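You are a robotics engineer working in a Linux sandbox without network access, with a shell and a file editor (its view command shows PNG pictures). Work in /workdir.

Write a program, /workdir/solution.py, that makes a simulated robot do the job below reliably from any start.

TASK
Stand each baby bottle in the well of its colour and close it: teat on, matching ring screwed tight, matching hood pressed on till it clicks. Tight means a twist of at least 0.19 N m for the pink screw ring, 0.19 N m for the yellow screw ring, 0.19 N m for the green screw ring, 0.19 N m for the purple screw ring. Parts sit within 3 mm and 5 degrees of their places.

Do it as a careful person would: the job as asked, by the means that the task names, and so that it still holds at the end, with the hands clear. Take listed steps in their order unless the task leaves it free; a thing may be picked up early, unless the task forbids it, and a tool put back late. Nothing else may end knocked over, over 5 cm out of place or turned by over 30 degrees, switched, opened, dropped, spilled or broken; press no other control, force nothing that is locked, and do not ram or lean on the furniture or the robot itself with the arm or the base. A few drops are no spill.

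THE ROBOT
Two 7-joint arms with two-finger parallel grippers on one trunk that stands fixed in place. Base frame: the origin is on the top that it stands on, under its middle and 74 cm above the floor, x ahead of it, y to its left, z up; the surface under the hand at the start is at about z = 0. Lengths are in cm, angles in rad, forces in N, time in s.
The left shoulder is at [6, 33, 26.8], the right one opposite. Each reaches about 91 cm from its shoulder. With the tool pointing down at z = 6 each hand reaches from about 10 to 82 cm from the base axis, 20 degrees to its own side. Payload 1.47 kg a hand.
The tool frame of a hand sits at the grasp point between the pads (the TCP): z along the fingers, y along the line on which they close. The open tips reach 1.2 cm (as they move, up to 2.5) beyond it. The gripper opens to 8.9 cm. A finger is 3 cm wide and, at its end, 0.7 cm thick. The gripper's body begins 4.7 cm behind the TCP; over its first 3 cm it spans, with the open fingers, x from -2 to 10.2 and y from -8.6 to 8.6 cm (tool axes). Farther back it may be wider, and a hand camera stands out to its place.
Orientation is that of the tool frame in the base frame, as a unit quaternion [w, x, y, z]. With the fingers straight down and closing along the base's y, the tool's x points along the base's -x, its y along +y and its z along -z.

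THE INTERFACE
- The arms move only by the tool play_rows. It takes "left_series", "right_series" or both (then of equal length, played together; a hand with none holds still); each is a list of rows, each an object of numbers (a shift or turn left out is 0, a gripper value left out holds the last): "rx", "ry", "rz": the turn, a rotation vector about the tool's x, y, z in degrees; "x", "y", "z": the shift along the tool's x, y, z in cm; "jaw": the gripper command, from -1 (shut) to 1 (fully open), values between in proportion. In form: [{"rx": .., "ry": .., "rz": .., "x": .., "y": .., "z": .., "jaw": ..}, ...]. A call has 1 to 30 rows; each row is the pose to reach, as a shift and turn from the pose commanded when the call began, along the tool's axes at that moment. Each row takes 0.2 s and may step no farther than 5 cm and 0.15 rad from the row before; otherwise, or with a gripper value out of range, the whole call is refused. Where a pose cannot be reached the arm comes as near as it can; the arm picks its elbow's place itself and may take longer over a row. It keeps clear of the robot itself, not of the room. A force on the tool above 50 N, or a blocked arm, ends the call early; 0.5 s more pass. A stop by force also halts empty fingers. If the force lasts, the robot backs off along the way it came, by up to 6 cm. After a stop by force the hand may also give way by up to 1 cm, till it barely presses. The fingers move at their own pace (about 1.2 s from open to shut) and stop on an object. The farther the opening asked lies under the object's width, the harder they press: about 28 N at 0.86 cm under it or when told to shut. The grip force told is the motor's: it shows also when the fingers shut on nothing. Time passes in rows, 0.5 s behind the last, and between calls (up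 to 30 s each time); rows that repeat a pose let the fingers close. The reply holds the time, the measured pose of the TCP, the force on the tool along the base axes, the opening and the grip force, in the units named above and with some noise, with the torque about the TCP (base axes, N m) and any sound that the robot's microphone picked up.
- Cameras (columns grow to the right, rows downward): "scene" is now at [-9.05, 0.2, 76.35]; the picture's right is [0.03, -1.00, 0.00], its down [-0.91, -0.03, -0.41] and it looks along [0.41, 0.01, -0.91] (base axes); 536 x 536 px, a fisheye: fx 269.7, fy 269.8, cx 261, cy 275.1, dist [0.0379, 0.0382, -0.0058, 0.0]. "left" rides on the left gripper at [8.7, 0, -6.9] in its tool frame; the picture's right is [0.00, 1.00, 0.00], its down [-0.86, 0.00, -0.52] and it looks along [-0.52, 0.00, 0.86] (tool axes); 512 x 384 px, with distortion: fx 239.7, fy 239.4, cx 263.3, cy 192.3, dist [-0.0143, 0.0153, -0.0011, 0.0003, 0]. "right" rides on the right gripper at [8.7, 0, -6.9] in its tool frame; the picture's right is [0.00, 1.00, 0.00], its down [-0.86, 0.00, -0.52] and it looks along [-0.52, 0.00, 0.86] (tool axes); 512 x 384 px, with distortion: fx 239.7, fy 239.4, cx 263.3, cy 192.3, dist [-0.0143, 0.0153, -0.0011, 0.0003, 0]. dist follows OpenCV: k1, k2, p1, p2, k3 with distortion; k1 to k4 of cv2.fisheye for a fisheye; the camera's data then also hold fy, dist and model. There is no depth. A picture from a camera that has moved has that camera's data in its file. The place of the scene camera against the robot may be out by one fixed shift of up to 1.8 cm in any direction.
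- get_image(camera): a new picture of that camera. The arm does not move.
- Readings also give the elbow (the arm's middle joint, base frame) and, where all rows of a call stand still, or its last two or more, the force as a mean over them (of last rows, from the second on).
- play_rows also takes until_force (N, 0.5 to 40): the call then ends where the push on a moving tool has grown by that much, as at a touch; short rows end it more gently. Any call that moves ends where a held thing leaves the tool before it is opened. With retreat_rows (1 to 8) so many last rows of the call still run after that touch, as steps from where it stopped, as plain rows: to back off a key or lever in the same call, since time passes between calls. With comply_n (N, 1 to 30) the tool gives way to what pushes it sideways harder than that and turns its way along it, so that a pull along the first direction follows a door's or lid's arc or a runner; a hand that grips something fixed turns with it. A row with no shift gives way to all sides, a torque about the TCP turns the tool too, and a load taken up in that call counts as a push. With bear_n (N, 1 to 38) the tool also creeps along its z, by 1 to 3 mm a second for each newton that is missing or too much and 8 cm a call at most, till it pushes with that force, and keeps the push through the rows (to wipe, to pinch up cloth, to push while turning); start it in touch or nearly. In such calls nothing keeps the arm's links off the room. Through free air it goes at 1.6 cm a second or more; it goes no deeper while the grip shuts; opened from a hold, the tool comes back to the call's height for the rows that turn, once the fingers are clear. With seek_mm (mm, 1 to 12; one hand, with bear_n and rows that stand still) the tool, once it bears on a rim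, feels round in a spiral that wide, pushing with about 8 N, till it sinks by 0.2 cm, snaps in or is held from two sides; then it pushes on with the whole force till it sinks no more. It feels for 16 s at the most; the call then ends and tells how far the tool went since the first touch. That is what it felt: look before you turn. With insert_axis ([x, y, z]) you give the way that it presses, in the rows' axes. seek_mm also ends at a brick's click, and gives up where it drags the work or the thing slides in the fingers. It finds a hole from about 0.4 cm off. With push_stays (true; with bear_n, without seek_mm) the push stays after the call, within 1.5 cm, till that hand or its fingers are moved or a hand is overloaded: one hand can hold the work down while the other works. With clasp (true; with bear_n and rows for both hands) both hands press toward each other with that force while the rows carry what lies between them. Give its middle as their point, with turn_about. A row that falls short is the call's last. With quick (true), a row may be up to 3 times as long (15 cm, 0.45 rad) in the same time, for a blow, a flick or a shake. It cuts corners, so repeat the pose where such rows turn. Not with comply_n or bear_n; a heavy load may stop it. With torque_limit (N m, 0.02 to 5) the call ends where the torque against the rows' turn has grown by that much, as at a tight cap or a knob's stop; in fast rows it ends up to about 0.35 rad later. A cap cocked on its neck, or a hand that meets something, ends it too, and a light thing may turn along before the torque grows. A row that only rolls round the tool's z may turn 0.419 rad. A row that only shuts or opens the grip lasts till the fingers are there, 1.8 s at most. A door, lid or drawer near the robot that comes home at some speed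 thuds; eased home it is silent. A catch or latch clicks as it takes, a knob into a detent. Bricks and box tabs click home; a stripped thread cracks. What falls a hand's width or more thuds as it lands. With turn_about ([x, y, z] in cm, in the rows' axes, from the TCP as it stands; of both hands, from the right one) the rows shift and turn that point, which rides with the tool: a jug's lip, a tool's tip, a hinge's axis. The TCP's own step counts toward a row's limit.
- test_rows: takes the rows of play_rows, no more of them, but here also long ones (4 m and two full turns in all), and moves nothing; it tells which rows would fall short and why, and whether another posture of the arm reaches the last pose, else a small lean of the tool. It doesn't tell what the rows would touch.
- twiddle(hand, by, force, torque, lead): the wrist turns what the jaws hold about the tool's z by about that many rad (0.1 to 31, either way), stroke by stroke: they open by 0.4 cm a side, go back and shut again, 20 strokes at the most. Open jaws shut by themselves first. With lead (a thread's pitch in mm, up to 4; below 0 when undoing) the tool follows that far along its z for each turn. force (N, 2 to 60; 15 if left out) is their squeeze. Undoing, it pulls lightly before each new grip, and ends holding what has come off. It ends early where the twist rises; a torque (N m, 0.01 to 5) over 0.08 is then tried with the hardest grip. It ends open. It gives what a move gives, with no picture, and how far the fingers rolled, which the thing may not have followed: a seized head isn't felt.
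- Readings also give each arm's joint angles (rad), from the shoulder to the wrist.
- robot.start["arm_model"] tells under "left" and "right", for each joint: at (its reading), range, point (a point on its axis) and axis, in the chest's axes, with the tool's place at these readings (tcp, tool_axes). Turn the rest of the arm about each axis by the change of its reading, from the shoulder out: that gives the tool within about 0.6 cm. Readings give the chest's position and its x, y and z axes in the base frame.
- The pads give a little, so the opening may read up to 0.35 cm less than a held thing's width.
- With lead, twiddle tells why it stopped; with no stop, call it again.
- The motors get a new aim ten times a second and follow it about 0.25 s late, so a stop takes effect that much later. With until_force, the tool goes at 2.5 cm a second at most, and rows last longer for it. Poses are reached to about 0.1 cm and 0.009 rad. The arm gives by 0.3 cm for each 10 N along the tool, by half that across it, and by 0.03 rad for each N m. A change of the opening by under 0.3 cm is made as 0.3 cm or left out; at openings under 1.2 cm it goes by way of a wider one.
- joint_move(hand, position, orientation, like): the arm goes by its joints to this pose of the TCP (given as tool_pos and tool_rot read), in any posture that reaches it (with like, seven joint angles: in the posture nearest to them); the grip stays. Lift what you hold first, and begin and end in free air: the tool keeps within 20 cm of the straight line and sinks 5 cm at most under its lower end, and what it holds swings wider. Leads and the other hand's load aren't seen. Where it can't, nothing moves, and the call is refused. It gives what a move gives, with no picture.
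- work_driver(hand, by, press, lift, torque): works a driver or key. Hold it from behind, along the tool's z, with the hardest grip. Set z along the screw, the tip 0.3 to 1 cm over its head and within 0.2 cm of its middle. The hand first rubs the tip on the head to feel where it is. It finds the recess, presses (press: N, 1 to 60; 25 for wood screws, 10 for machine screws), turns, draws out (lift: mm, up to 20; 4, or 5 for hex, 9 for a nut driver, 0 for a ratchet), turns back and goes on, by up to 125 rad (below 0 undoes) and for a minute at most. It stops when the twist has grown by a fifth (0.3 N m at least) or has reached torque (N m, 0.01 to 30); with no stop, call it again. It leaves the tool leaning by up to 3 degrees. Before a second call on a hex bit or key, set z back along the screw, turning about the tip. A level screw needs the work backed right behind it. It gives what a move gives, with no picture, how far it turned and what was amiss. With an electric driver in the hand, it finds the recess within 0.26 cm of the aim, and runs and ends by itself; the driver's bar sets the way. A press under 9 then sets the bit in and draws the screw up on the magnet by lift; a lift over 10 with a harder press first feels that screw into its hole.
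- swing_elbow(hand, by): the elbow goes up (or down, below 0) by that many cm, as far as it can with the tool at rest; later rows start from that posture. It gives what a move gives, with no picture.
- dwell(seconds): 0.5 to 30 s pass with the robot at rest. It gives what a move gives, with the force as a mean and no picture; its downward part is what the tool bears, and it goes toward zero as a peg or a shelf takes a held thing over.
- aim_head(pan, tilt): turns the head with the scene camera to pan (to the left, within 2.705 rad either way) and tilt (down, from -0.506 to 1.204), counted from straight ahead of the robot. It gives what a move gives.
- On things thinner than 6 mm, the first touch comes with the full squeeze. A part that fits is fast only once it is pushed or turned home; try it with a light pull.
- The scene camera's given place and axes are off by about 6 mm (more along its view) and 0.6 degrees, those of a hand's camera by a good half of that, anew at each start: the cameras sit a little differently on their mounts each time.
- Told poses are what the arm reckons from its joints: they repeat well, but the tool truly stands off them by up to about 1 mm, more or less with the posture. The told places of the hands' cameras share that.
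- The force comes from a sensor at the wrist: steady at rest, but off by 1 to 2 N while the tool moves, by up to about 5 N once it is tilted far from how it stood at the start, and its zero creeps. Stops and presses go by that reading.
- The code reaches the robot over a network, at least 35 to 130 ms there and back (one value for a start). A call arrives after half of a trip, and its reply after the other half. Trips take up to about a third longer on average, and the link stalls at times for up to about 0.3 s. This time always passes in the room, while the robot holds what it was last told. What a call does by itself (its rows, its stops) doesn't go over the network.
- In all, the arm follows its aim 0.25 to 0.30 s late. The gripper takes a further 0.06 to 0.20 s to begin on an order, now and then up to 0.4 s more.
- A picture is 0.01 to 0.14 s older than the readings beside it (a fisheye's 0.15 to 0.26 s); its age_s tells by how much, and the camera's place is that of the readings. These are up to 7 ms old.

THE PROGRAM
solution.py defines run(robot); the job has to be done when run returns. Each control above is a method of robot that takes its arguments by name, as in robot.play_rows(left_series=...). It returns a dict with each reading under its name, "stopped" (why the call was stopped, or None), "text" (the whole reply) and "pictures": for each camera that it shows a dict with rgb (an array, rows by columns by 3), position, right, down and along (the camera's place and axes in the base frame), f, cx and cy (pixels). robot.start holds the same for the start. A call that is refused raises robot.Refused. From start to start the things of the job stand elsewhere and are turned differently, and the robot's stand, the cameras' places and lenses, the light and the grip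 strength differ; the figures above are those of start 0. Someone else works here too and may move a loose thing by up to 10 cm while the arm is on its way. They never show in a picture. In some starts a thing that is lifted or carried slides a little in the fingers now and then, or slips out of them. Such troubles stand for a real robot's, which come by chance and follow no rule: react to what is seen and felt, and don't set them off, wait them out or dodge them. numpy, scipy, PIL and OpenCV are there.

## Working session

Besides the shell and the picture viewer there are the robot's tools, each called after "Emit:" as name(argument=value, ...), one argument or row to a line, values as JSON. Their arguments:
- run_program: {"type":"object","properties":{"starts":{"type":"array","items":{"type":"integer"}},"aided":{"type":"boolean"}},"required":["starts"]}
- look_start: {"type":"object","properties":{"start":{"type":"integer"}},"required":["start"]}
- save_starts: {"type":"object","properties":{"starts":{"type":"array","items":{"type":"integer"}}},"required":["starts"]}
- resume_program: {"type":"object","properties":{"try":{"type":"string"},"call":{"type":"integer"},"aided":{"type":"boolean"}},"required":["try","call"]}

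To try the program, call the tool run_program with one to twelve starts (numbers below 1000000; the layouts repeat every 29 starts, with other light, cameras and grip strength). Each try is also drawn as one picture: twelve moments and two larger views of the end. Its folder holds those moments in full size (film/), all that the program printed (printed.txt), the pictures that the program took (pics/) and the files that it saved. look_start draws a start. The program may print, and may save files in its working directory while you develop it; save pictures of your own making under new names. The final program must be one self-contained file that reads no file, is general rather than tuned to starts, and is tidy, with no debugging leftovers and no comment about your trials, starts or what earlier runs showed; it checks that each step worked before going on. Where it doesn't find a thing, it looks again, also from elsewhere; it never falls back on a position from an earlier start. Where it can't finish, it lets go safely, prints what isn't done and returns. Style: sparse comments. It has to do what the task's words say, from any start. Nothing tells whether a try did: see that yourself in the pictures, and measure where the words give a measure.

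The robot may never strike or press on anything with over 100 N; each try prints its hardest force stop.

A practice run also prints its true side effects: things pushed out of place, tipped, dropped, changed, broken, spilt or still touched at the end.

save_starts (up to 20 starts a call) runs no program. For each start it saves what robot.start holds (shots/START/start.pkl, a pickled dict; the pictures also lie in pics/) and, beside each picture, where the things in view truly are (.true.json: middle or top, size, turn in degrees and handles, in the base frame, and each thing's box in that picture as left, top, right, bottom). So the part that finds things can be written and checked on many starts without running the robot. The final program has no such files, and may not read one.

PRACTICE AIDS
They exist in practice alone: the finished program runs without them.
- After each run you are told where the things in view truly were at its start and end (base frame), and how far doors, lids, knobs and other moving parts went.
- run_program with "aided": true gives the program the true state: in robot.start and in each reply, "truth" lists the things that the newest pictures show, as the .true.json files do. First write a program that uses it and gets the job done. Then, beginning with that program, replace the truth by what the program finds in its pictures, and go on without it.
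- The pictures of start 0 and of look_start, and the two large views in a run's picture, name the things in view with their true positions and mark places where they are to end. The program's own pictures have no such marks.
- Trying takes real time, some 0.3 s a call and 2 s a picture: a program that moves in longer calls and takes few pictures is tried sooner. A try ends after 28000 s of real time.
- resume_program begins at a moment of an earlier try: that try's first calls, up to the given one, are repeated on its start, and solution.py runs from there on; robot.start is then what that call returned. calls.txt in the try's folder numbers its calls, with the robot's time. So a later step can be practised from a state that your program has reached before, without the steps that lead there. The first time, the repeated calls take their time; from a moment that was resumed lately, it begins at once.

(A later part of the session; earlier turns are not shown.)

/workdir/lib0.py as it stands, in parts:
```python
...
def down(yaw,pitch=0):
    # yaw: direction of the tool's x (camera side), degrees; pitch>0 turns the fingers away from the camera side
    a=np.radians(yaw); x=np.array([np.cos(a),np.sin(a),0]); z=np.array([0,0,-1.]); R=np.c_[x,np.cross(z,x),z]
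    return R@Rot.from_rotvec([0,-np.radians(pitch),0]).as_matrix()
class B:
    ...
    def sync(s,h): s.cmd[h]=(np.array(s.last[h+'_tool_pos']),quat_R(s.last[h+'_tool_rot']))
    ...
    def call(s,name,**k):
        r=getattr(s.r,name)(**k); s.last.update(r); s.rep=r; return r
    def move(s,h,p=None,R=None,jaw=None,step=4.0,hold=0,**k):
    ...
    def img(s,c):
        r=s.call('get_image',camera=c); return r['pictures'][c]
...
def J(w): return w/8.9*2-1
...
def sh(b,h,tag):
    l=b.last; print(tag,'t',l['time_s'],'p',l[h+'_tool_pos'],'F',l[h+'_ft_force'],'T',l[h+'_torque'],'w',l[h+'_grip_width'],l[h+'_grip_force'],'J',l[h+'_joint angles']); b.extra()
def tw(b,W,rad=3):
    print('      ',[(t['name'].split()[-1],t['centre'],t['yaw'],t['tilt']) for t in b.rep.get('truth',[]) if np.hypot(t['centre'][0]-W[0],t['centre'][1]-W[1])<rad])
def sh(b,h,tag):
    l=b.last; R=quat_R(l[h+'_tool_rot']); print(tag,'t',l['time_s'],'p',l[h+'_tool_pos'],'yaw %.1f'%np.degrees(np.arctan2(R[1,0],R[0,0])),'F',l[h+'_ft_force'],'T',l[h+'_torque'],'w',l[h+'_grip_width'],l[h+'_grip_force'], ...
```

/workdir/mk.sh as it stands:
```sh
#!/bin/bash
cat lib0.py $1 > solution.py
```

Emit:
resume_program(
  try="runs/006_start0",
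  call=52,
  aided=true,
)

```text
start 0: the program ran to its end; ended at 85 s after 8 calls; force stops 0; side effects: mamila pink is still touched; mamila pink ring is still touched; picture: runs/008_start0/film.png
truly, at the start (base frame, cm): pink baby bottle middle [52.7, -27.6, 5.8], turned 43.0 degrees; bottle teat middle [21.4, 38.7, 2.2], turned -135.0 degrees; yellow baby bottle middle [32.6, 26.2, 5.8], turned -28.0 degrees; bottle teat middle [18.7, -21.4, 2.2], turned -134.0 degrees; green baby bottle middle [9.5, -11.4, 5.8], turned 1.0 degrees; bottle teat middle [33.0, -10.7, 2.2], turned -52.0 degrees; purple baby bottle middle [41.8, 19.4, 5.8], turned 0.0 degrees; bottle teat middle [8.3, 18.9, 2.2], turned 135.0 degrees; pink screw ring middle [35.6, -20.5, 0.9], turned 109.0 degrees; pink bottle hood middle [32.7, 14.9, 2.3], turned -77.0 degrees; yellow screw ring middle [30.2, -42.7, 0.9], turned 113.0 degrees; yellow bottle hood middle [42.4, 6.7, 2.3], turned -77.0 degrees; green screw ring middle [34.3, 2.3, 0.9], turned -90.0 degrees; green bottle hood middle [42.3, -48.3, 2.3], turned 76.0 degrees; purple screw ring middle [17.9, 28.8, 0.9], turned 16.0 degrees; purple bottle hood middle [43.0, -3.4, 2.3], turned -75.0 degrees
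truly, at the end (base frame, cm): pink baby bottle middle [25.1, 13.4, 6.6], turned 112.0 degrees; bottle teat middle [21.4, 38.7, 2.2], turned -135.0 degrees; yellow baby bottle middle [32.6, 26.2, 5.8], turned -28.0 degrees; bottle teat middle [18.7, -21.4, 2.2], turned -134.0 degrees; green baby bottle middle [9.5, -11.4, 5.8], turned 1.0 degrees; bottle teat middle [25.2, 13.4, 14.0], turned 34.0 degrees; purple baby bottle middle [41.8, 19.4, 5.8], turned 0.0 degrees; bottle teat middle [8.3, 18.9, 2.2], turned 135.0 degrees; pink screw ring middle [25.1, 13.4, 12.5], turned 20.0 degrees; pink bottle hood middle [32.7, 14.9, 2.3], turned -77.0 degrees; yellow screw ring middle [30.2, -42.7, 0.9], turned 113.0 degrees; yellow bottle hood middle [42.4, 6.7, 2.3], turned -77.0 degrees; green screw ring middle [34.3, 2.3, 0.9], turned -90.0 degrees; green bottle hood middle [42.3, -48.3, 2.3], turned 76.0 degrees; purple screw ring middle [17.9, 28.8, 0.9], turned 16.0 degrees; purple bottle hood middle [43.0, -3.4, 2.3], turned -75.0 degrees
turn 5 t 73.6 p [24.95, 13.25, 14.24] yaw 65.1 F [-0.6, -0.1, 4.5] T [0.0, 0.08, 0.01] w 5.43 27.6 q7 0.129 []
       [('bottle', [24.9, 13.3, 6.6], 114.0, 0), ('teat', [24.9, 13.4, 14.1], 33.0, 0), ('ring', [24.9, 13.4, 12.7], 173.0, 0)]
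turn 10 t 75.4 p [25.02, 13.29, 14.21] yaw 40.1 F [-0.8, -0.6, 9.1] T [-0.04, 0.12, 0.03] w 5.43 27.3 q7 0.562 []
       [('bottle', [24.9, 13.4, 6.6], 114.0, 1), ('teat', [25.0, 13.5, 14.1], 32.0, 1), ('ring', [25.0, 13.4, 12.7], 148.0, 1)]
turn 10 t 77.2 p [25.02, 13.3, 14.18] yaw 14.8 F [-1.4, -1.8, 11.1] T [-0.17, 0.04, 0.02] w 5.41 27.2 q7 0.983 []
       [('bottle', [24.9, 13.3, 6.6], 113.0, 0), ('teat', [25.0, 13.5, 14.1], 32.0, 0), ('ring', [25.0, 13.4, 12.7], 122.0, 0)]
turn 20 t 79.1 p [25.08, 13.36, 14.06] yaw -10.0 F [-2.6, -5.6, 19.7] T [-0.4, 0.0, 0.03] w 5.41 26.2 q7 1.417 []
       [('bottle', [25.0, 13.4, 6.6], 113.0, 1), ('teat', [25.0, 13.5, 14.1], 31.0, 1), ('ring', [25.0, 13.5, 12.6], 96.0, 1)]
turn 20 t 80.9 p [25.05, 13.35, 14.01] yaw -34.8 F [-2.1, -6.5, 19.7] T [-0.37, 0.16, 0.02] w 5.41 26.6 q7 1.838 []
       [('bottle', [25.0, 13.4, 6.6], 112.0, 1), ('teat', [25.0, 13.6, 14.0], 31.0, 1), ('ring', [25.0, 13.5, 12.6], 71.0, 1)]
turn 30 t 82.7 p [25.09, 13.5, 12.94] yaw -60.0 F [-2.8, -4.6, 21.9] T [-0.18, 0.12, 0.02] w 5.36 25.5 q7 2.271 []
       [('bottle', [25.1, 13.4, 6.6], 112.0, 1), ('teat', [25.2, 13.6, 14.1], 33.0, 1), ('ring', [25.1, 13.5, 12.6], 45.0, 1)]
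turn 30 t 84.6 p [25.08, 13.57, 12.05] yaw -85.4 F [-1.6, -3.7, 24.0] T [-0.13, 0.1, 0.01] w 5.33 24.1 q7 2.7 []
       [('bottle', [25.1, 13.4, 6.6], 112.0, 1), ('teat', [25.2, 13.4, 14.0], 34.0, 1), ('ring', [25.1, 13.4, 12.5], 20.0, 1)]
```

```bash
cd /workdir; cat >> lib0.py <<'E'
def roll(b,h,deg,step=12,hold=0,jaw=None,**k):
    n=int(np.ceil(abs(deg)/step)); rows=[dict(rz=deg*i/n) for i in list(range(1,n+1))+[n]*hold]
    if jaw is not None:
        for r in rows: r['jaw']=jaw
    b.call('play_rows',**{h+'_series':rows},**k); b.sync(h)
E
cat > e4.py <<'E'
def run(robot):
    b=B(robot); H='right'; W=np.array([24.95,13.2]); b.img(H)
    for k in range(3):
        while b.last[H+'_joint angles'][6]<2.2:
            roll(b,H,40,bear_n=13); sh(b,H,'turn'); tw(b,W)
        b.move(H,jaw=J(6.8),hold=2); roll(b,H,-280,step=22); b.move(H,b.cmd[H][0]*[0,0,1]+[*W,0]); b.move(H,jaw=-1,hold=3); sh(b,H,'regrip')
E
./mk.sh e4.py
```

```text
(no output)
```

Emit:
resume_program(
  try="runs/006_start0",
  call=52,
  aided=true,
)

```text
start 0: the program ran to its end; ended at 122 s after 31 calls; force stops 0; side effects: mamila pink is still touched; mamila pink ring is still touched; mamila teat2 is still touched; picture: runs/009_start0/film.png
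truly, at the start (base frame, cm): pink baby bottle middle [52.7, -27.6, 5.8], turned 43.0 degrees; bottle teat middle [21.4, 38.7, 2.2], turned -135.0 degrees; yellow baby bottle middle [32.6, 26.2, 5.8], turned -28.0 degrees; bottle teat middle [18.7, -21.4, 2.2], turned -134.0 degrees; green baby bottle middle [9.5, -11.4, 5.8], turned 1.0 degrees; bottle teat middle [33.0, -10.7, 2.2], turned -52.0 degrees; purple baby bottle middle [41.8, 19.4, 5.8], turned 0.0 degrees; bottle teat middle [8.3, 18.9, 2.2], turned 135.0 degrees; pink screw ring middle [35.6, -20.5, 0.9], turned 109.0 degrees; pink bottle hood middle [32.7, 14.9, 2.3], turned -77.0 degrees; yellow screw ring middle [30.2, -42.7, 0.9], turned 113.0 degrees; yellow bottle hood middle [42.4, 6.7, 2.3], turned -77.0 degrees; green screw ring middle [34.3, 2.3, 0.9], turned -90.0 degrees; green bottle hood middle [42.3, -48.3, 2.3], turned 76.0 degrees; purple screw ring middle [17.9, 28.8, 0.9], turned 16.0 degrees; purple bottle hood middle [43.0, -3.4, 2.3], turned -75.0 degrees
truly, at the end (base frame, cm): pink baby bottle middle [24.9, 13.3, 6.6], turned 178.0 degrees; bottle teat middle [21.4, 38.7, 2.2], turned -135.0 degrees; yellow baby bottle middle [32.6, 26.2, 5.8], turned -28.0 degrees; bottle teat middle [18.7, -21.4, 2.2], turned -134.0 degrees; green baby bottle middle [9.5, -11.4, 5.8], turned 1.0 degrees; bottle teat middle [24.9, 13.3, 13.9], turned 108.0 degrees; purple baby bottle middle [41.8, 19.4, 5.8], turned 0.0 degrees; bottle teat middle [8.3, 18.9, 2.2], turned 135.0 degrees; pink screw ring middle [24.9, 13.3, 12.2], turned 90.0 degrees; pink bottle hood middle [32.7, 14.9, 2.3], turned -77.0 degrees; yellow screw ring middle [30.2, -42.7, 0.9], turned 113.0 degrees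; yellow bottle hood middle [42.4, 6.7, 2.3], turned -77.0 degrees; green screw ring middle [34.3, 2.3, 0.9], turned -90.0 degrees; green bottle hood middle [42.3, -48.3, 2.3], turned 76.0 degrees; purple screw ring middle [17.9, 28.8, 0.9], turned 16.0 degrees; purple bottle hood middle [43.0, -3.4, 2.3], turned -75.0 degrees
.4, 6.6], 110.0, 1), ('teat', [25.1, 13.5, 14.1], 28.0, 1), ('ring', [25.0, 13.4, 12.4], -163.0, 1)]
turn t 94.2 p [24.99, 13.36, 12.91] yaw -29.7 F [-1.4, -3.2, 11.9] T [-0.3, 0.06, 0.03] w 5.49 26.9 q7 1.756 []
       [('bottle', [24.9, 13.4, 6.6], 109.0, 1), ('teat', [25.0, 13.5, 14.1], 28.0, 1), ('ring', [25.0, 13.4, 12.3], 158.0, 1)]
turn t 95.7 p [24.94, 13.39, 12.87] yaw -69.6 F [-1.2, -4.2, 12.0] T [-0.19, 0.22, 0.02] w 5.49 26.8 q7 2.44 []
       [('bottle', [24.9, 13.4, 6.6], 109.0, 1), ('teat', [24.9, 13.5, 14.1], 27.0, 1), ('ring', [24.9, 13.5, 12.3], 118.0, 1)]
regrip t 103.8 p [25.05, 13.21, 12.16] yaw -150.2 F [0.3, 0.1, -0.5] T [0.0, 0.06, 0.0] w 5.51 26.8 q7 -2.248 []
turn t 105.2 p [25.17, 13.32, 12.02] yaw 170.2 F [0.3, -3.5, 12.5] T [-0.19, -0.02, 0.04] w 5.51 27.0 q7 -1.597 []
       [('bottle', [25.0, 13.4, 6.6], 104.0, 0), ('teat', [25.0, 13.5, 14.0], 22.0, 0), ('ring', [25.0, 13.4, 12.2], 78.0, 0)]
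turn t 106.7 p [25.04, 13.24, 12.0] yaw 130.3 F [-1.5, -4.5, 11.2] T [-0.14, 0.05, 0.07] w 5.51 27.6 q7 -0.937 []
       [('bottle', [24.9, 13.4, 6.6], 101.0, 1), ('teat', [24.9, 13.5, 14.0], 20.0, 0), ('ring', [24.9, 13.4, 12.2], 38.0, 0)]
turn t 108.1 p [25.05, 13.35, 12.01] yaw 90.3 F [-2.1, -4.0, 12.6] T [-0.09, 0.12, 0.08] w 5.51 27.3 q7 -0.267 []
       [('bottle', [24.9, 13.5, 6.6], 74.0, 1), ('teat', [25.0, 13.6, 14.0], -6.0, 1), ('ring', [25.0, 13.6, 12.2], -2.0, 1)]
turn t 109.5 p [25.09, 13.34, 12.01] yaw 50.7 F [-1.7, -3.7, 13.1] T [-0.1, 0.0, 0.16] w 5.51 27.4 q7 0.401 []
       [('bottle', [25.0, 13.4, 6.7], 43.0, 2), ('teat', [25.2, 13.6, 14.1], -38.0, 2), ('ring', [25.1, 13.6, 12.2], -42.0, 2)]
turn t 111.0 p [25.09, 13.29, 11.98] yaw 10.6 F [-1.1, -4.2, 12.9] T [-0.2, -0.1, 0.21] w 5.51 27.6 q7 1.084 []
       [('bottle', [25.0, 13.4, 6.7], 6.0, 2), ('teat', [25.3, 13.4, 14.1], -74.0, 2), ('ring', [25.2, 13.4, 12.2], -82.0, 2)]
turn t 112.6 p [25.04, 13.28, 11.93] yaw -29.8 F [-1.2, -3.6, 11.3] T [-0.27, 0.06, 0.1] w 5.51 27.5 q7 1.761 []
       [('bottle', [25.0, 13.3, 6.6], -34.0, 1), ('teat', [25.1, 13.3, 14.1], -114.0, 1), ('ring', [25.1, 13.3, 12.2], -122.0, 1)]
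turn t 114.0 p [24.97, 13.38, 11.88] yaw -69.8 F [-2.5, -1.8, 10.3] T [-0.17, 0.15, 0.05] w 5.51 27.6 q7 2.436 []
       [('bottle', [25.0, 13.4, 6.6], -74.0, 0), ('teat', [25.0, 13.4, 14.0], -154.0, 0), ('ring', [25.0, 13.4, 12.2], -162.0, 0)]
regrip t 122.2 p [24.99, 13.22, 11.25] yaw -150.0 F [0.3, -0.3, 2.5] T [-0.04, 0.05, -0.01] w 5.51 27.8 q7 -2.22 []
```

```bash
cd /workdir; D=$(ls -d runs/* | tail -1); cut -c1-330 $D/printed.txt | head -30
```

```text
turn t 73.2 p [25.0, 13.37, 14.2] yaw 50.1 F [-0.7, -2.9, 13.1] T [-0.1, 0.11, 0.03] w 5.41 27.0 q7 0.387 []
       [('bottle', [24.9, 13.4, 6.6], 117.0, 1), ('teat', [25.0, 13.6, 14.1], 35.0, 1), ('ring', [25.0, 13.5, 12.7], 157.0, 1)]
turn t 74.6 p [25.04, 13.29, 14.15] yaw 10.3 F [-0.5, -2.6, 10.7] T [-0.16, 0.03, 0.03] w 5.41 27.0 q7 1.066 []
       [('bottle', [24.9, 13.3, 6.6], 116.0, 1), ('teat', [25.0, 13.5, 14.1], 34.0, 1), ('ring', [25.0, 13.4, 12.7], 117.0, 1)]
turn t 76.0 p [25.0, 13.25, 14.06] yaw -30.0 F [-1.5, -3.1, 12.2] T [-0.21, 0.12, 0.04] w 5.41 26.8 q7 1.754 []
       [('bottle', [24.9, 13.3, 6.6], 115.0, 0), ('teat', [24.9, 13.5, 14.0], 34.0, 0), ('ring', [24.9, 13.4, 12.6], 77.0, 0)]
turn t 77.5 p [25.03, 13.33, 14.04] yaw -69.9 F [-1.3, -3.1, 12.0] T [-0.03, 0.09, 0.04] w 5.41 26.4 q7 2.44 []
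       [('bottle', [24.9, 13.4, 6.6], 115.0, 1), ('teat', [25.0, 13.5, 14.1], 33.0, 1), ('ring', [25.0, 13.4, 12.6], 37.0, 1)]
regrip t 85.6 p [24.95, 13.23, 13.3] yaw -150.0 F [-0.1, 0.5, -0.4] T [-0.08, -0.01, 0.0] w 5.51 27.0 q7 -2.292 []
turn t 87.1 p [24.98, 13.31, 13.24] yaw 170.2 F [-1.1, -5.3, 12.7] T [-0.28, -0.08, 0.02] w 5.51 27.6 q7 -1.625 []
       [('bottle', [24.9, 13.4, 6.6], 112.0, 0), ('teat', [24.9, 13.5, 14.0], 31.0, 0), ('ring', [24.9, 13.4, 12.5], -3.0, 0)]
turn t 88.5 p [24.98, 13.32, 13.19] yaw 130.1 F [-1.6, -4.1, 12.5] T [-0.26, 0.05, 0.02] w 5.51 27.1 q7 -0.955 []
       [('bottle', [24.9, 13.4, 6.6], 112.0, 1), ('teat', [24.9, 13.5, 14.1], 30.0, 1), ('ring', [24.9, 13.4, 12.5], -43.0, 1)]
turn t 89.9 p [25.02, 13.35, 13.15] yaw 90.3 F [-0.8, -3.5, 11.9] T [-0.24, 0.09, 0.02] w 5.51 26.8 q7 -0.286 []
       [('bottle', [24.9, 13.4, 6.6], 111.0, 1), ('teat', [25.0, 13.6, 14.1], 30.0, 1), ('ring', [25.0, 13.5, 12.5], -83.0, 1)]
turn t 91.4 p [25.06, 13.34, 13.1] yaw 50.2 F [-0.5, -2.4, 10.7] T [-0.23, -0.08, 0.04] w 5.51 26.9 q7 0.401 []
       [('bottle', [24.9, 13.4, 6.6], 111.0, 1), ('teat', [25.1, 13.6, 14.1], 29.0, 1), ('ring', [25.0, 13.5, 12.4], -123.0, 1)]
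turn t 92.8 p [25.03, 13.33, 13.01] yaw 10.0 F [-1.1, -2.7, 12.1] T [-0.32, -0.15, 0.03] w 5.49 27.1 q7 1.082 []
       [('bottle', [24.9, 13.4, 6.6], 110.0, 1), ('teat', [25.1, 13.5, 14.1], 28.0, 1), ('ring', [25.0, 13.4, 12.4], -163.0, 1)]
turn t 94.2 p [24.99, 13.36, 12.91] yaw -29.7 F [-1.4, -3.2, 11.9] T [-0.3, 0.06, 0.03] w 5.49 26.9 q7 1.756 []
       [('bottle', [24.9, 13.4, 6.6], 109.0, 1), ('teat', [25.0, 13.5, 14.1], 28.0, 1), ('ring', [25.0, 13.4, 12.3], 158.0, 1)]
turn t 95.7 p [24.94, 13.39, 12.87] yaw -69.6 F [-1.2, -4.2, 12.0] T [-0.19, 0.22, 0.02] w 5.49 26.8 q7 2.44 []
       [('bottle', [24.9, 13.4, 6.6], 109.0, 1), ('teat', [24.9, 13.5, 14.1], 27.0, 1), ('ring', [24.9, 13.5, 12.3], 118.0, 1)]
regrip t 103.8 p [25.05, 13.21, 12.16] yaw -150.2 F [0.3, 0.1, -0.5] T [0.0, 0.06, 0.0] w 5.51 26.8 q7 -2.248 []
turn t 105.2 p [25.17, 13.32, 12.02] yaw 170.2 F [0.3, -3.5, 12.5] T [-0.19, -0.02, 0.04] w 5.51 27.0 q7 -1.597 []
       [('bottle', [25.0, 13.4, 6.6], 104.0, 0), ('teat', [25.0, 13.5, 14.0], 22.0, 0), ('ring', [25.0, 13.4, 12.2], 78.0, 0)]
turn t 106.7 p [25.04, 13.24, 12.0] yaw 130.3 F [-1.5, -4.5, 11.2] T [-0.14, 0.05, 0.07] w 5.51 27.6 q7 -0.937 []
       [('bottle', [24.9, 13.4, 6.6], 101.0, 1), ('teat', [24.9, 13.5, 14.0], 20.0, 0), ('ring', [24.9, 13.4, 12.2], 38.0, 0)]
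turn t 108.1 p [25.05, 13.35, 12.01] yaw 90.3 F [-2.1, -4.0, 12.6] T [-0.09, 0.12, 0.08] w 5.51 27.3 q7 -0.267 []
       [('bottle', [24.9, 13.5, 6.6], 74.0, 1), ('teat', [25.0, 13.6, 14.0], -6.0, 1), ('ring', [25.0, 13.6, 12.2], -2.0, 1)]
```

```bash
cd /workdir; grep -n "10[35]\.[82]" runs/009_start0/calls.txt; cat > e4.py <<'E'
def run(robot):
    b=B(robot); H='right'; W=np.array([24.95,13.2]); b.img(H)
    b.move(H,b.cmd[H][0]+[0,0,0.4],jaw=J(6.8),hold=2); b.move(H,jaw=-1,hold=4)
    for k in range(8):
        b.move(H,b.cmd[H][0]+[0.1,0,0],hold=2); b.cmd[H]=b.cmd[H]; sh(b,H,'side'); tw(b,W)
        if b.last[H+'_ft_force'][0]<-7: break
    p,R=b.cmd[H]; y=np.degrees(np.arctan2(R[1,0],R[0,0]))
    for k in range(16):
        y-=12; b.move(H,p,down(y),hold=1); sh(b,H,'turn'); tw(b,W)
        if b.last[H+'_torque'][2]>0.34: break
E
./mk.sh e4.py
```

```text
72:72 103.8 s play_rows
73:73 105.2 s play_rows
```

Emit:
resume_program(
  try="runs/009_start0",
  call=73,
  aided=true,
)

```text
start 0: the program ran to its end; ended at 138 s after 27 calls; force stops 0; side effects: mamila pink is still touched; mamila pink ring is still touched; picture: runs/010_start0/film.png
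truly, at the start (base frame, cm): pink baby bottle middle [52.7, -27.6, 5.8], turned 43.0 degrees; bottle teat middle [21.4, 38.7, 2.2], turned -135.0 degrees; yellow baby bottle middle [32.6, 26.2, 5.8], turned -28.0 degrees; bottle teat middle [18.7, -21.4, 2.2], turned -134.0 degrees; green baby bottle middle [9.5, -11.4, 5.8], turned 1.0 degrees; bottle teat middle [33.0, -10.7, 2.2], turned -52.0 degrees; purple baby bottle middle [41.8, 19.4, 5.8], turned 0.0 degrees; bottle teat middle [8.3, 18.9, 2.2], turned 135.0 degrees; pink screw ring middle [35.6, -20.5, 0.9], turned 109.0 degrees; pink bottle hood middle [32.7, 14.9, 2.3], turned -77.0 degrees; yellow screw ring middle [30.2, -42.7, 0.9], turned 113.0 degrees; yellow bottle hood middle [42.4, 6.7, 2.3], turned -77.0 degrees; green screw ring middle [34.3, 2.3, 0.9], turned -90.0 degrees; green bottle hood middle [42.3, -48.3, 2.3], turned 76.0 degrees; purple screw ring middle [17.9, 28.8, 0.9], turned 16.0 degrees; purple bottle hood middle [43.0, -3.4, 2.3], turned -75.0 degrees
truly, at the end (base frame, cm): pink baby bottle middle [25.4, 13.2, 6.8], turned -59.0 degrees; bottle teat middle [21.4, 38.7, 2.2], turned -135.0 degrees; yellow baby bottle middle [32.6, 26.2, 5.8], turned -28.0 degrees; bottle teat middle [18.7, -21.4, 2.2], turned -134.0 degrees; green baby bottle middle [9.5, -11.4, 5.8], turned 1.0 degrees; bottle teat middle [25.9, 13.0, 14.2], turned -140.0 degrees; purple baby bottle middle [41.8, 19.4, 5.8], turned 0.0 degrees; bottle teat middle [8.3, 18.9, 2.2], turned 135.0 degrees; pink screw ring middle [25.8, 13.1, 12.3], turned -116.0 degrees; pink bottle hood middle [32.7, 14.9, 2.3], turned -77.0 degrees; yellow screw ring middle [30.2, -42.7, 0.9], turned 113.0 degrees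; yellow bottle hood middle [42.4, 6.7, 2.3], turned -77.0 degrees; green screw ring middle [34.3, 2.3, 0.9], turned -90.0 degrees; green bottle hood middle [42.3, -48.3, 2.3], turned 76.0 degrees; purple screw ring middle [17.9, 28.8, 0.9], turned 16.0 degrees; purple bottle hood middle [43.0, -3.4, 2.3], turned -75.0 degrees
5.3, 13.3, 6.7], 62.0, 2), ('teat', [25.6, 13.3, 14.1], -19.0, 2), ('ring', [25.5, 13.3, 12.3], 5.0, 2)]
turn t 127.3 p [25.52, 13.2, 11.78] yaw 86.1 F [-5.9, -0.3, 1.2] T [-0.12, 0.45, 0.03] w 5.51 27.7 q7 -0.22 []
       [('bottle', [25.3, 13.4, 6.7], 50.0, 2), ('teat', [25.6, 13.4, 14.1], -31.0, 2), ('ring', [25.5, 13.4, 12.3], -7.0, 2)]
turn t 128.5 p [25.54, 13.27, 11.78] yaw 74.4 F [-6.1, -1.0, 1.1] T [-0.04, 0.44, 0.08] w 5.51 27.7 q7 -0.028 []
       [('bottle', [25.3, 13.4, 6.7], 38.0, 2), ('teat', [25.7, 13.4, 14.1], -43.0, 2), ('ring', [25.5, 13.4, 12.3], -19.0, 2)]
turn t 129.7 p [25.59, 13.29, 11.8] yaw 62.3 F [-4.8, 0.7, 0.2] T [0.0, 0.4, 0.02] w 5.51 27.5 q7 0.175 []
       [('bottle', [25.3, 13.4, 6.7], 26.0, 3), ('teat', [25.8, 13.4, 14.1], -56.0, 3), ('ring', [25.6, 13.4, 12.3], -31.0, 3)]
turn t 130.9 p [25.65, 13.36, 11.81] yaw 50.4 F [-4.2, 1.0, 1.2] T [0.09, 0.31, 0.05] w 5.51 27.5 q7 0.382 []
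       [('bottle', [25.4, 13.4, 6.7], 13.0, 3), ('teat', [25.8, 13.5, 14.2], -68.0, 3), ('ring', [25.7, 13.5, 12.3], -43.0, 3)]
turn t 132.2 p [25.73, 13.34, 11.86] yaw 38.2 F [-3.3, 0.9, 0.7] T [0.09, 0.32, 0.03] w 5.51 27.8 q7 0.588 []
       [('bottle', [25.4, 13.4, 6.8], 0.0, 4), ('teat', [25.9, 13.4, 14.2], -81.0, 4), ('ring', [25.8, 13.5, 12.3], -55.0, 4)]
turn t 133.4 p [25.82, 13.19, 11.84] yaw 25.9 F [-1.3, 0.9, 1.7] T [0.11, 0.04, 0.0] w 5.51 27.5 q7 0.792 []
       [('bottle', [25.4, 13.3, 6.8], -12.0, 4), ('teat', [26.0, 13.3, 14.2], -93.0, 4), ('ring', [25.9, 13.3, 12.3], -68.0, 4)]
turn t 134.7 p [25.79, 13.14, 11.84] yaw 14.1 F [-1.3, -0.4, 3.1] T [-0.07, 0.1, 0.03] w 5.51 27.7 q7 0.991 []
       [('bottle', [25.4, 13.3, 6.8], -24.0, 5), ('teat', [26.0, 13.2, 14.2], -105.0, 5), ('ring', [25.8, 13.3, 12.3], -80.0, 5)]
turn t 135.9 p [25.83, 13.11, 11.85] yaw 1.9 F [-1.4, -2.1, 3.9] T [-0.23, 0.07, 0.05] w 5.51 27.8 q7 1.199 []
       [('bottle', [25.4, 13.3, 6.8], -36.0, 5), ('teat', [26.0, 13.1, 14.2], -117.0, 5), ('ring', [25.9, 13.2, 12.3], -92.0, 5)]
turn t 137.1 p [25.85, 13.1, 11.83] yaw -9.9 F [-1.9, -2.4, 3.9] T [-0.38, 0.08, 0.06] w 5.51 27.4 q7 1.401 []
       [('bottle', [25.4, 13.3, 6.8], -48.0, 5), ('teat', [26.0, 13.1, 14.2], -129.0, 5), ('ring', [25.9, 13.2, 12.3], -104.0, 5)]
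turn t 138.3 p [25.76, 13.02, 11.81] yaw -22.0 F [-2.5, -3.5, 3.3] T [-0.42, 0.24, 0.09] w 5.51 27.4 q7 1.607 []
       [('bottle', [25.4, 13.2, 6.8], -59.0, 5), ('teat', [25.9, 13.0, 14.2], -140.0, 5), ('ring', [25.8, 13.1, 12.3], -116.0, 5)]
```

```bash
cd /workdir; D=$(ls -d runs/* | tail -1); cut -c1-330 $D/printed.txt | head -18
```

```text
side t 110.0 p [25.15, 13.23, 11.76] yaw 170.1 F [0.2, 0.1, -0.1] T [-0.03, 0.09, -0.01] w 5.51 26.6 q7 -1.595 []
       [('bottle', [25.0, 13.3, 6.6], 103.0, 0), ('teat', [25.1, 13.4, 14.1], 22.0, 0), ('ring', [25.0, 13.3, 12.2], 78.0, 0)]
side t 111.2 p [25.25, 13.23, 11.74] yaw 170.1 F [0.2, 0.4, -0.5] T [-0.08, 0.08, -0.01] w 5.51 27.1 q7 -1.597 []
       [('bottle', [25.1, 13.3, 6.6], 103.0, 0), ('teat', [25.2, 13.4, 14.1], 22.0, 0), ('ring', [25.1, 13.3, 12.2], 78.0, 0)]
side t 112.5 p [25.32, 13.24, 11.77] yaw 170.2 F [-1.0, 0.2, -0.2] T [-0.06, 0.12, -0.01] w 5.51 26.9 q7 -1.6 []
       [('bottle', [25.2, 13.4, 6.6], 103.0, 0), ('teat', [25.3, 13.4, 14.1], 22.0, 0), ('ring', [25.2, 13.3, 12.2], 78.0, 0)]
side t 113.7 p [25.36, 13.25, 11.78] yaw 170.2 F [-1.8, 0.1, 0.3] T [-0.07, 0.24, 0.0] w 5.51 27.2 q7 -1.604 []
       [('bottle', [25.2, 13.4, 6.6], 103.0, 0), ('teat', [25.3, 13.4, 14.1], 22.0, 0), ('ring', [25.3, 13.3, 12.2], 78.0, 0)]
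side t 115.0 p [25.48, 13.23, 11.78] yaw 170.2 F [-2.9, -0.5, 0.6] T [-0.08, 0.19, 0.03] w 5.51 27.1 q7 -1.606 []
       [('bottle', [25.3, 13.4, 6.6], 103.0, 1), ('teat', [25.5, 13.4, 14.1], 22.0, 1), ('ring', [25.4, 13.3, 12.3], 78.0, 1)]
side t 116.2 p [25.57, 13.22, 11.78] yaw 170.4 F [-3.0, -0.7, 2.0] T [-0.14, 0.19, 0.02] w 5.51 27.5 q7 -1.607 []
       [('bottle', [25.3, 13.3, 6.7], 103.0, 2), ('teat', [25.6, 13.4, 14.1], 22.0, 2), ('ring', [25.5, 13.3, 12.3], 78.0, 2)]
side t 117.4 p [25.63, 13.22, 11.82] yaw 170.4 F [-3.4, -0.9, 2.4] T [-0.16, 0.22, 0.01] w 5.51 27.4 q7 -1.609 []
       [('bottle', [25.3, 13.3, 6.7], 103.0, 2), ('teat', [25.7, 13.4, 14.1], 22.0, 2), ('ring', [25.6, 13.3, 12.3], 78.0, 2)]
side t 118.6 p [25.73, 13.2, 11.84] yaw 170.4 F [-3.4, -0.9, 2.1] T [-0.19, 0.24, 0.03] w 5.51 27.5 q7 -1.611 []
       [('bottle', [25.4, 13.3, 6.7], 103.0, 3), ('teat', [25.8, 13.3, 14.1], 22.0, 3), ('ring', [25.7, 13.3, 12.3], 78.0, 3)]
turn t 119.9 p [25.78, 13.09, 11.85] yaw 158.2 F [-2.3, -2.6, 2.9] T [-0.36, 0.22, 0.09] w 5.51 27.4 q7 -1.417 []
       [('bottle', [25.4, 13.3, 6.7], 98.0, 4), ('teat', [25.9, 13.2, 14.2], 17.0, 4), ('ring', [25.7, 13.2, 12.3], 66.0, 4)]
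```

```bash
cd /workdir; cat > e4.py <<'E'
def run(robot):
    b=B(robot); H='right'; W=np.array([24.95,13.2]); b.img(H)
    b.move(H,jaw=J(6.8),hold=2); b.move(H,[*W,17]); b.move(H,jaw=J(3.9),hold=4); b.img(H)
    b.move(H,[*W,15],step=.2,until_force=3); sh(b,H,'touch'); tw(b,W); b.img(H)
    for f in (20,20,28,28,28,28,28,36,36,36,36,36,36,36):
        roll(b,H,12,step=3,bear_n=f); sh(b,H,f'turn {f}'); tw(b,W)
        if b.last[H+'_torque'][2]>0.38: break
    b.img(H)
E
./mk.sh e4.py
```

```text
(no output)
```

Emit:
resume_program(
  try="runs/009_start0",
  call=73,
  aided=true,
)

```text
start 0: the program ran to its end; ended at 139 s after 22 calls; force stops 0; side effects: mamila pink ring is still touched; mamila teat2 is still touched; picture: runs/011_start0/film.png
truly, at the start (base frame, cm): pink baby bottle middle [52.7, -27.6, 5.8], turned 43.0 degrees; bottle teat middle [21.4, 38.7, 2.2], turned -135.0 degrees; yellow baby bottle middle [32.6, 26.2, 5.8], turned -28.0 degrees; bottle teat middle [18.7, -21.4, 2.2], turned -134.0 degrees; green baby bottle middle [9.5, -11.4, 5.8], turned 1.0 degrees; bottle teat middle [33.0, -10.7, 2.2], turned -52.0 degrees; purple baby bottle middle [41.8, 19.4, 5.8], turned 0.0 degrees; bottle teat middle [8.3, 18.9, 2.2], turned 135.0 degrees; pink screw ring middle [35.6, -20.5, 0.9], turned 109.0 degrees; pink bottle hood middle [32.7, 14.9, 2.3], turned -77.0 degrees; yellow screw ring middle [30.2, -42.7, 0.9], turned 113.0 degrees; yellow bottle hood middle [42.4, 6.7, 2.3], turned -77.0 degrees; green screw ring middle [34.3, 2.3, 0.9], turned -90.0 degrees; green bottle hood middle [42.3, -48.3, 2.3], turned 76.0 degrees; purple screw ring middle [17.9, 28.8, 0.9], turned 16.0 degrees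; purple bottle hood middle [43.0, -3.4, 2.3], turned -75.0 degrees
truly, at the end (base frame, cm): pink baby bottle middle [24.8, 13.8, 6.8], turned 42.0 degrees; bottle teat middle [21.4, 38.7, 2.2], turned -135.0 degrees; yellow baby bottle middle [32.6, 26.2, 5.8], turned -28.0 degrees; bottle teat middle [18.7, -21.4, 2.2], turned -134.0 degrees; green baby bottle middle [9.5, -11.4, 5.8], turned 1.0 degrees; bottle teat middle [24.7, 14.6, 14.1], turned -56.0 degrees; purple baby bottle middle [41.8, 19.4, 5.8], turned 0.0 degrees; bottle teat middle [8.3, 18.9, 2.2], turned 135.0 degrees; pink screw ring middle [24.7, 14.4, 12.3], turned -60.0 degrees; pink bottle hood middle [32.7, 14.9, 2.3], turned -77.0 degrees; yellow screw ring middle [30.2, -42.7, 0.9], turned 113.0 degrees; yellow bottle hood middle [42.4, 6.7, 2.3], turned -77.0 degrees; green screw ring middle [34.3, 2.3, 0.9], turned -90.0 degrees; green bottle hood middle [42.3, -48.3, 2.3], turned 76.0 degrees; purple screw ring middle [17.9, 28.8, 0.9], turned 16.0 degrees; purple bottle hood middle [43.0, -3.4, 2.3], turned -75.0 degrees
 1), ('teat', [25.1, 13.5, 14.0], 21.0, 1), ('ring', [25.1, 13.5, 12.2], 35.0, 1)]
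turn 28 t 121.0 p [24.99, 13.38, 15.46] yaw 110.5 F [-2.9, -7.3, 28.5] T [-0.37, 0.36, 0.09] w 3.85 6.2 q7 -0.632 []
       [('bottle', [25.1, 13.5, 6.6], 104.0, 1), ('teat', [25.1, 13.5, 14.1], 21.0, 1), ('ring', [25.1, 13.6, 12.2], 23.0, 1)]
turn 28 t 122.5 p [24.99, 13.43, 15.45] yaw 98.4 F [-3.0, -6.9, 27.9] T [-0.38, 0.16, 0.16] w 3.87 6.4 q7 -0.428 []
       [('bottle', [25.0, 13.5, 6.6], 102.0, 1), ('teat', [25.1, 13.5, 14.1], 20.0, 1), ('ring', [25.1, 13.6, 12.2], 11.0, 1)]
turn 28 t 123.9 p [24.86, 13.44, 15.45] yaw 86.5 F [-3.7, -6.6, 27.2] T [-0.29, 0.26, 0.22] w 3.85 5.7 q7 -0.227 []
       [('bottle', [24.9, 13.4, 6.6], 97.0, 1), ('teat', [25.0, 13.5, 14.1], 14.0, 1), ('ring', [25.0, 13.5, 12.2], 0.0, 1)]
turn 36 t 126.0 p [25.04, 13.53, 15.49] yaw 74.2 F [-2.4, -7.3, 35.7] T [-0.58, 0.3, -0.01] w 3.41 5.7 q7 -0.009 []
       [('bottle', [24.9, 13.4, 6.6], 92.0, 1), ('teat', [25.0, 13.4, 14.1], 9.0, 1), ('ring', [25.0, 13.5, 12.1], -9.0, 1)]
turn 36 t 128.3 p [25.29, 13.61, 15.47] yaw 62.1 F [-0.6, -7.7, 38.2] T [-0.66, 0.14, 0.08] w 3.2 7.3 q7 0.194 []
       [('bottle', [24.9, 13.4, 6.6], 88.0, 1), ('teat', [25.1, 13.4, 14.0], 0.0, 1), ('ring', [24.9, 13.4, 12.1], -13.0, 0)]
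turn 36 t 130.6 p [25.3, 13.58, 15.23] yaw 49.8 F [1.3, -5.4, 34.1] T [-0.56, 0.06, 0.05] w 4.45 10.2 q7 0.412 []
       [('bottle', [24.8, 13.4, 6.6], 78.0, 0), ('teat', [25.0, 13.4, 14.0], -12.0, 0), ('ring', [24.8, 13.4, 12.1], -24.0, 0)]
turn 36 t 133.1 p [25.45, 13.57, 15.39] yaw 37.9 F [2.0, -6.1, 36.3] T [-0.73, 0.01, 0.11] w 3.8 8.7 q7 0.613 []
       [('bottle', [24.8, 13.4, 6.6], 70.0, 0), ('teat', [25.0, 13.3, 14.0], -24.0, 0), ('ring', [24.8, 13.4, 12.1], -32.0, 0)]
turn 36 t 135.2 p [25.49, 13.61, 15.2] yaw 26.2 F [2.5, -9.8, 42.6] T [-0.55, 0.41, -0.01] w 4.73 16.7 q7 0.803 []
       [('bottle', [24.8, 13.5, 6.6], 61.0, 2), ('teat', [24.9, 13.7, 14.0], -35.0, 3), ('ring', [24.7, 13.7, 12.1], -40.0, 2)]
turn 36 t 136.8 p [25.49, 13.48, 15.41] yaw 14.2 F [2.6, -9.9, 38.6] T [-0.58, 0.28, 0.3] w 3.93 12.8 q7 1.005 []
       [('bottle', [24.8, 13.5, 6.7], 51.0, 3), ('teat', [24.8, 13.8, 14.1], -46.0, 3), ('ring', [24.7, 13.8, 12.2], -51.0, 3)]
turn 36 t 138.8 p [25.43, 13.88, 15.17] yaw 2.2 F [1.9, -3.5, 35.7] T [0.02, 0.25, 0.05] w 4.84 24.8 q7 1.21 []
       [('bottle', [24.8, 13.8, 6.8], 42.0, 7), ('teat', [24.7, 14.6, 14.1], -56.0, 8), ('ring', [24.7, 14.5, 12.3], -60.0, 7)]
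```

```bash
cd /workdir; D=$(ls -d runs/* | tail -1); cut -c1-200 $D/printed.txt | head -14
```

```text
touch t 113.0 p [24.81, 13.13, 15.52] yaw 170.2 F [0.2, 0.1, 0.2] T [-0.07, 0.08, 0.0] w 3.93 0.1 q7 -1.641 ["stopped in row 6 (right hand): the force on the tool changed by as much as was asked; the 
       [('bottle', [24.9, 13.4, 6.6], 103.0, 0), ('teat', [25.0, 13.4, 14.1], 22.0, 0), ('ring', [25.0, 13.4, 12.2], 78.0, 0)]
turn 20 t 115.3 p [24.98, 13.18, 15.49] yaw 158.0 F [-1.0, -4.3, 18.8] T [-0.45, 0.1, 0.01] w 3.77 1.1 q7 -1.433 []
       [('bottle', [25.0, 13.4, 6.6], 104.0, 1), ('teat', [25.0, 13.4, 14.0], 21.0, 1), ('ring', [25.0, 13.5, 12.2], 70.0, 0)]
turn 20 t 116.7 p [24.96, 13.2, 15.47] yaw 146.0 F [-2.0, -5.1, 20.2] T [-0.37, 0.19, 0.01] w 3.8 5.7 q7 -1.232 []
       [('bottle', [25.0, 13.4, 6.6], 104.0, 0), ('teat', [25.0, 13.4, 14.0], 21.0, 0), ('ring', [25.0, 13.5, 12.2], 58.0, 0)]
turn 28 t 118.2 p [25.02, 13.32, 15.45] yaw 133.8 F [-2.4, -7.7, 27.1] T [-0.59, 0.42, 0.03] w 3.85 6.2 q7 -1.025 []
       [('bottle', [25.0, 13.4, 6.6], 104.0, 1), ('teat', [25.1, 13.4, 14.0], 21.0, 1), ('ring', [25.1, 13.5, 12.2], 46.0, 1)]
turn 28 t 119.6 p [24.99, 13.36, 15.45] yaw 122.2 F [-2.8, -7.0, 28.4] T [-0.48, 0.34, 0.03] w 3.85 6.5 q7 -0.829 []
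       [('bottle', [25.0, 13.5, 6.6], 104.0, 1), ('teat', [25.1, 13.5, 14.0], 21.0, 1), ('ring', [25.1, 13.5, 12.2], 35.0, 1)]
turn 28 t 121.0 p [24.99, 13.38, 15.46] yaw 110.5 F [-2.9, -7.3, 28.5] T [-0.37, 0.36, 0.09] w 3.85 6.2 q7 -0.632 []
       [('bottle', [25.1, 13.5, 6.6], 104.0, 1), ('teat', [25.1, 13.5, 14.1], 21.0, 1), ('ring', [25.1, 13.6, 12.2], 23.0, 1)]
turn 28 t 122.5 p [24.99, 13.43, 15.45] yaw 98.4 F [-3.0, -6.9, 27.9] T [-0.38, 0.16, 0.16] w 3.87 6.4 q7 -0.428 []
       [('bottle', [25.0, 13.5, 6.6], 102.0, 1), ('teat', [25.1, 13.5, 14.1], 20.0, 1), ('ring', [25.1, 13.6, 12.2], 11.0, 1)]
```

```bash
cd /workdir; cat > e4.py <<'E'
def run(robot):
    b=B(robot); H='right'; W=np.array([24.95,13.25]); b.img(H)
    b.move(H,jaw=J(6.5),hold=2); 
    for z in (14.3,14.5,14.7,14.85,15.0,15.15):
        b.move(H,[*W,z],jaw=J(6.2),hold=3); b.move(H,jaw=-1,hold=4); sh(b,H,f'z {z}'); tw(b,W); b.move(H,jaw=J(6.2),hold=3)
    b.move(H,[*W,14.95],jaw=J(6.2),hold=3); b.move(H,jaw=-1,hold=4); b.img(H)
    b.move(H,hold=8,bear_n=30); sh(b,H,'bear'); tw(b,W)
    for f in (30,30,30,37,37,37,37,37,37,37):
        roll(b,H,12,step=3,bear_n=f); sh(b,H,f'turn {f}'); tw(b,W)
        if b.last[H+'_torque'][2]>0.38: break
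    b.img(H)
E
./mk.sh e4.py
```

```text
(no output)
```

Emit:
resume_program(
  try="runs/009_start0",
  call=73,
  aided=true,
)

```text
start 0: the program ran to its end; ended at 154 s after 31 calls; force stops 0; side effects: mamila pink is still touched; mamila pink ring is still touched; mamila teat2 is still touched; picture: runs/012_start0/film.png
truly, at the start (base frame, cm): pink baby bottle middle [52.7, -27.6, 5.8], turned 43.0 degrees; bottle teat middle [21.4, 38.7, 2.2], turned -135.0 degrees; yellow baby bottle middle [32.6, 26.2, 5.8], turned -28.0 degrees; bottle teat middle [18.7, -21.4, 2.2], turned -134.0 degrees; green baby bottle middle [9.5, -11.4, 5.8], turned 1.0 degrees; bottle teat middle [33.0, -10.7, 2.2], turned -52.0 degrees; purple baby bottle middle [41.8, 19.4, 5.8], turned 0.0 degrees; bottle teat middle [8.3, 18.9, 2.2], turned 135.0 degrees; pink screw ring middle [35.6, -20.5, 0.9], turned 109.0 degrees; pink bottle hood middle [32.7, 14.9, 2.3], turned -77.0 degrees; yellow screw ring middle [30.2, -42.7, 0.9], turned 113.0 degrees; yellow bottle hood middle [42.4, 6.7, 2.3], turned -77.0 degrees; green screw ring middle [34.3, 2.3, 0.9], turned -90.0 degrees; green bottle hood middle [42.3, -48.3, 2.3], turned 76.0 degrees; purple screw ring middle [17.9, 28.8, 0.9], turned 16.0 degrees; purple bottle hood middle [43.0, -3.4, 2.3], turned -75.0 degrees
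truly, at the end (base frame, cm): pink baby bottle middle [24.9, 13.4, 6.6], turned 68.0 degrees; bottle teat middle [21.4, 38.7, 2.2], turned -135.0 degrees; yellow baby bottle middle [32.6, 26.2, 5.8], turned -28.0 degrees; bottle teat middle [18.7, -21.4, 2.2], turned -134.0 degrees; green baby bottle middle [9.5, -11.4, 5.8], turned 1.0 degrees; bottle teat middle [25.0, 13.6, 13.5], turned -27.0 degrees; purple baby bottle middle [41.8, 19.4, 5.8], turned 0.0 degrees; bottle teat middle [8.3, 18.9, 2.2], turned 135.0 degrees; pink screw ring middle [24.9, 13.5, 12.2], turned -4.0 degrees; pink bottle hood middle [32.7, 14.9, 2.3], turned -77.0 degrees; yellow screw ring middle [30.2, -42.7, 0.9], turned 113.0 degrees; yellow bottle hood middle [42.4, 6.7, 2.3], turned -77.0 degrees; green screw ring middle [34.3, 2.3, 0.9], turned -90.0 degrees; green bottle hood middle [42.3, -48.3, 2.3], turned 76.0 degrees; purple screw ring middle [17.9, 28.8, 0.9], turned 16.0 degrees; purple bottle hood middle [43.0, -3.4, 2.3], turned -75.0 degrees
.9, 13.3, 14.1], 22.0, 1), ('ring', [24.9, 13.2, 12.3], 78.0, 1)]
z 14.85 t 127.1 p [24.88, 13.12, 14.14] yaw 170.2 F [0.1, 0.0, -0.3] T [0.0, 0.02, -0.01] w 5.56 27.4 q7 -1.623 []
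       [('bottle', [24.9, 13.3, 6.6], 103.0, 1), ('teat', [24.9, 13.3, 14.1], 22.0, 1), ('ring', [24.9, 13.2, 12.3], 78.0, 1)]
z 15.0 t 132.3 p [24.89, 13.12, 14.33] yaw 170.2 F [-0.1, 0.2, -0.1] T [-0.03, 0.0, -0.01] w 5.56 27.8 q7 -1.627 []
       [('bottle', [24.9, 13.3, 6.6], 103.0, 0), ('teat', [24.9, 13.3, 14.1], 22.0, 0), ('ring', [24.9, 13.2, 12.3], 78.0, 1)]
z 15.15 t 137.4 p [24.86, 13.14, 14.46] yaw 170.2 F [0.2, 0.1, -0.5] T [-0.01, 0.03, -0.01] w 5.56 27.3 q7 -1.627 []
       [('bottle', [24.9, 13.3, 6.6], 103.0, 0), ('teat', [24.9, 13.3, 14.1], 22.0, 0), ('ring', [24.9, 13.2, 12.2], 78.0, 0)]
bear t 145.2 p [24.99, 13.36, 12.2] yaw 169.8 F [-0.7, -3.9, 18.9] T [-0.19, 0.05, 0.04] w 5.51 25.3 q7 -1.59 []
       [('bottle', [25.0, 13.4, 6.6], 103.0, 1), ('teat', [25.0, 13.6, 14.0], 21.0, 1), ('ring', [25.0, 13.5, 12.2], 74.0, 1)]
turn 30 t 146.7 p [24.99, 13.36, 11.84] yaw 158.4 F [-1.5, -8.5, 29.2] T [-0.49, 0.19, 0.15] w 5.49 25.6 q7 -1.395 []
       [('bottle', [25.0, 13.4, 6.5], 102.0, 0), ('teat', [25.0, 13.6, 13.9], 20.0, 0), ('ring', [25.0, 13.5, 12.1], 62.0, 0)]
turn 30 t 148.1 p [24.98, 13.4, 11.34] yaw 146.3 F [-1.4, -5.2, 19.8] T [-0.27, 0.18, 0.06] w 5.43 24.0 q7 -1.192 []
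       [('bottle', [25.0, 13.4, 6.6], 101.0, 1), ('teat', [25.0, 13.6, 13.9], 18.0, 1), ('ring', [25.0, 13.5, 12.2], 48.0, 1)]
turn 30 t 149.5 p [24.95, 13.36, 10.82] yaw 134.7 F [-2.6, -8.7, 25.7] T [-0.5, 0.24, 0.21] w 5.36 22.9 q7 -0.993 []
       [('bottle', [24.9, 13.4, 6.6], 97.0, 0), ('teat', [25.0, 13.6, 13.7], 7.0, 1), ('ring', [24.9, 13.4, 12.2], 32.0, 0)]
turn 37 t 151.0 p [24.9, 13.37, 10.43] yaw 122.6 F [-4.8, -11.7, 33.7] T [-0.48, 0.05, 0.25] w 5.43 24.3 q7 -0.782 []
       [('bottle', [24.9, 13.4, 6.6], 91.0, 1), ('teat', [25.0, 13.5, 13.5], -4.0, 1), ('ring', [24.9, 13.4, 12.2], 19.0, 1)]
turn 37 t 152.4 p [24.86, 13.49, 10.33] yaw 110.5 F [-5.7, -12.6, 37.4] T [-0.46, 0.17, 0.21] w 5.43 24.1 q7 -0.586 []
       [('bottle', [24.9, 13.4, 6.6], 79.0, 1), ('teat', [25.0, 13.6, 13.5], -16.0, 1), ('ring', [24.9, 13.5, 12.2], 7.0, 1)]
turn 37 t 153.8 p [24.88, 13.55, 10.31] yaw 99.1 F [-4.9, -11.5, 36.3] T [-0.36, 0.14, 0.39] w 5.43 24.5 q7 -0.393 []
       [('bottle', [24.9, 13.4, 6.6], 68.0, 1), ('teat', [25.0, 13.6, 13.5], -27.0, 1), ('ring', [24.9, 13.5, 12.2], -4.0, 1)]
```

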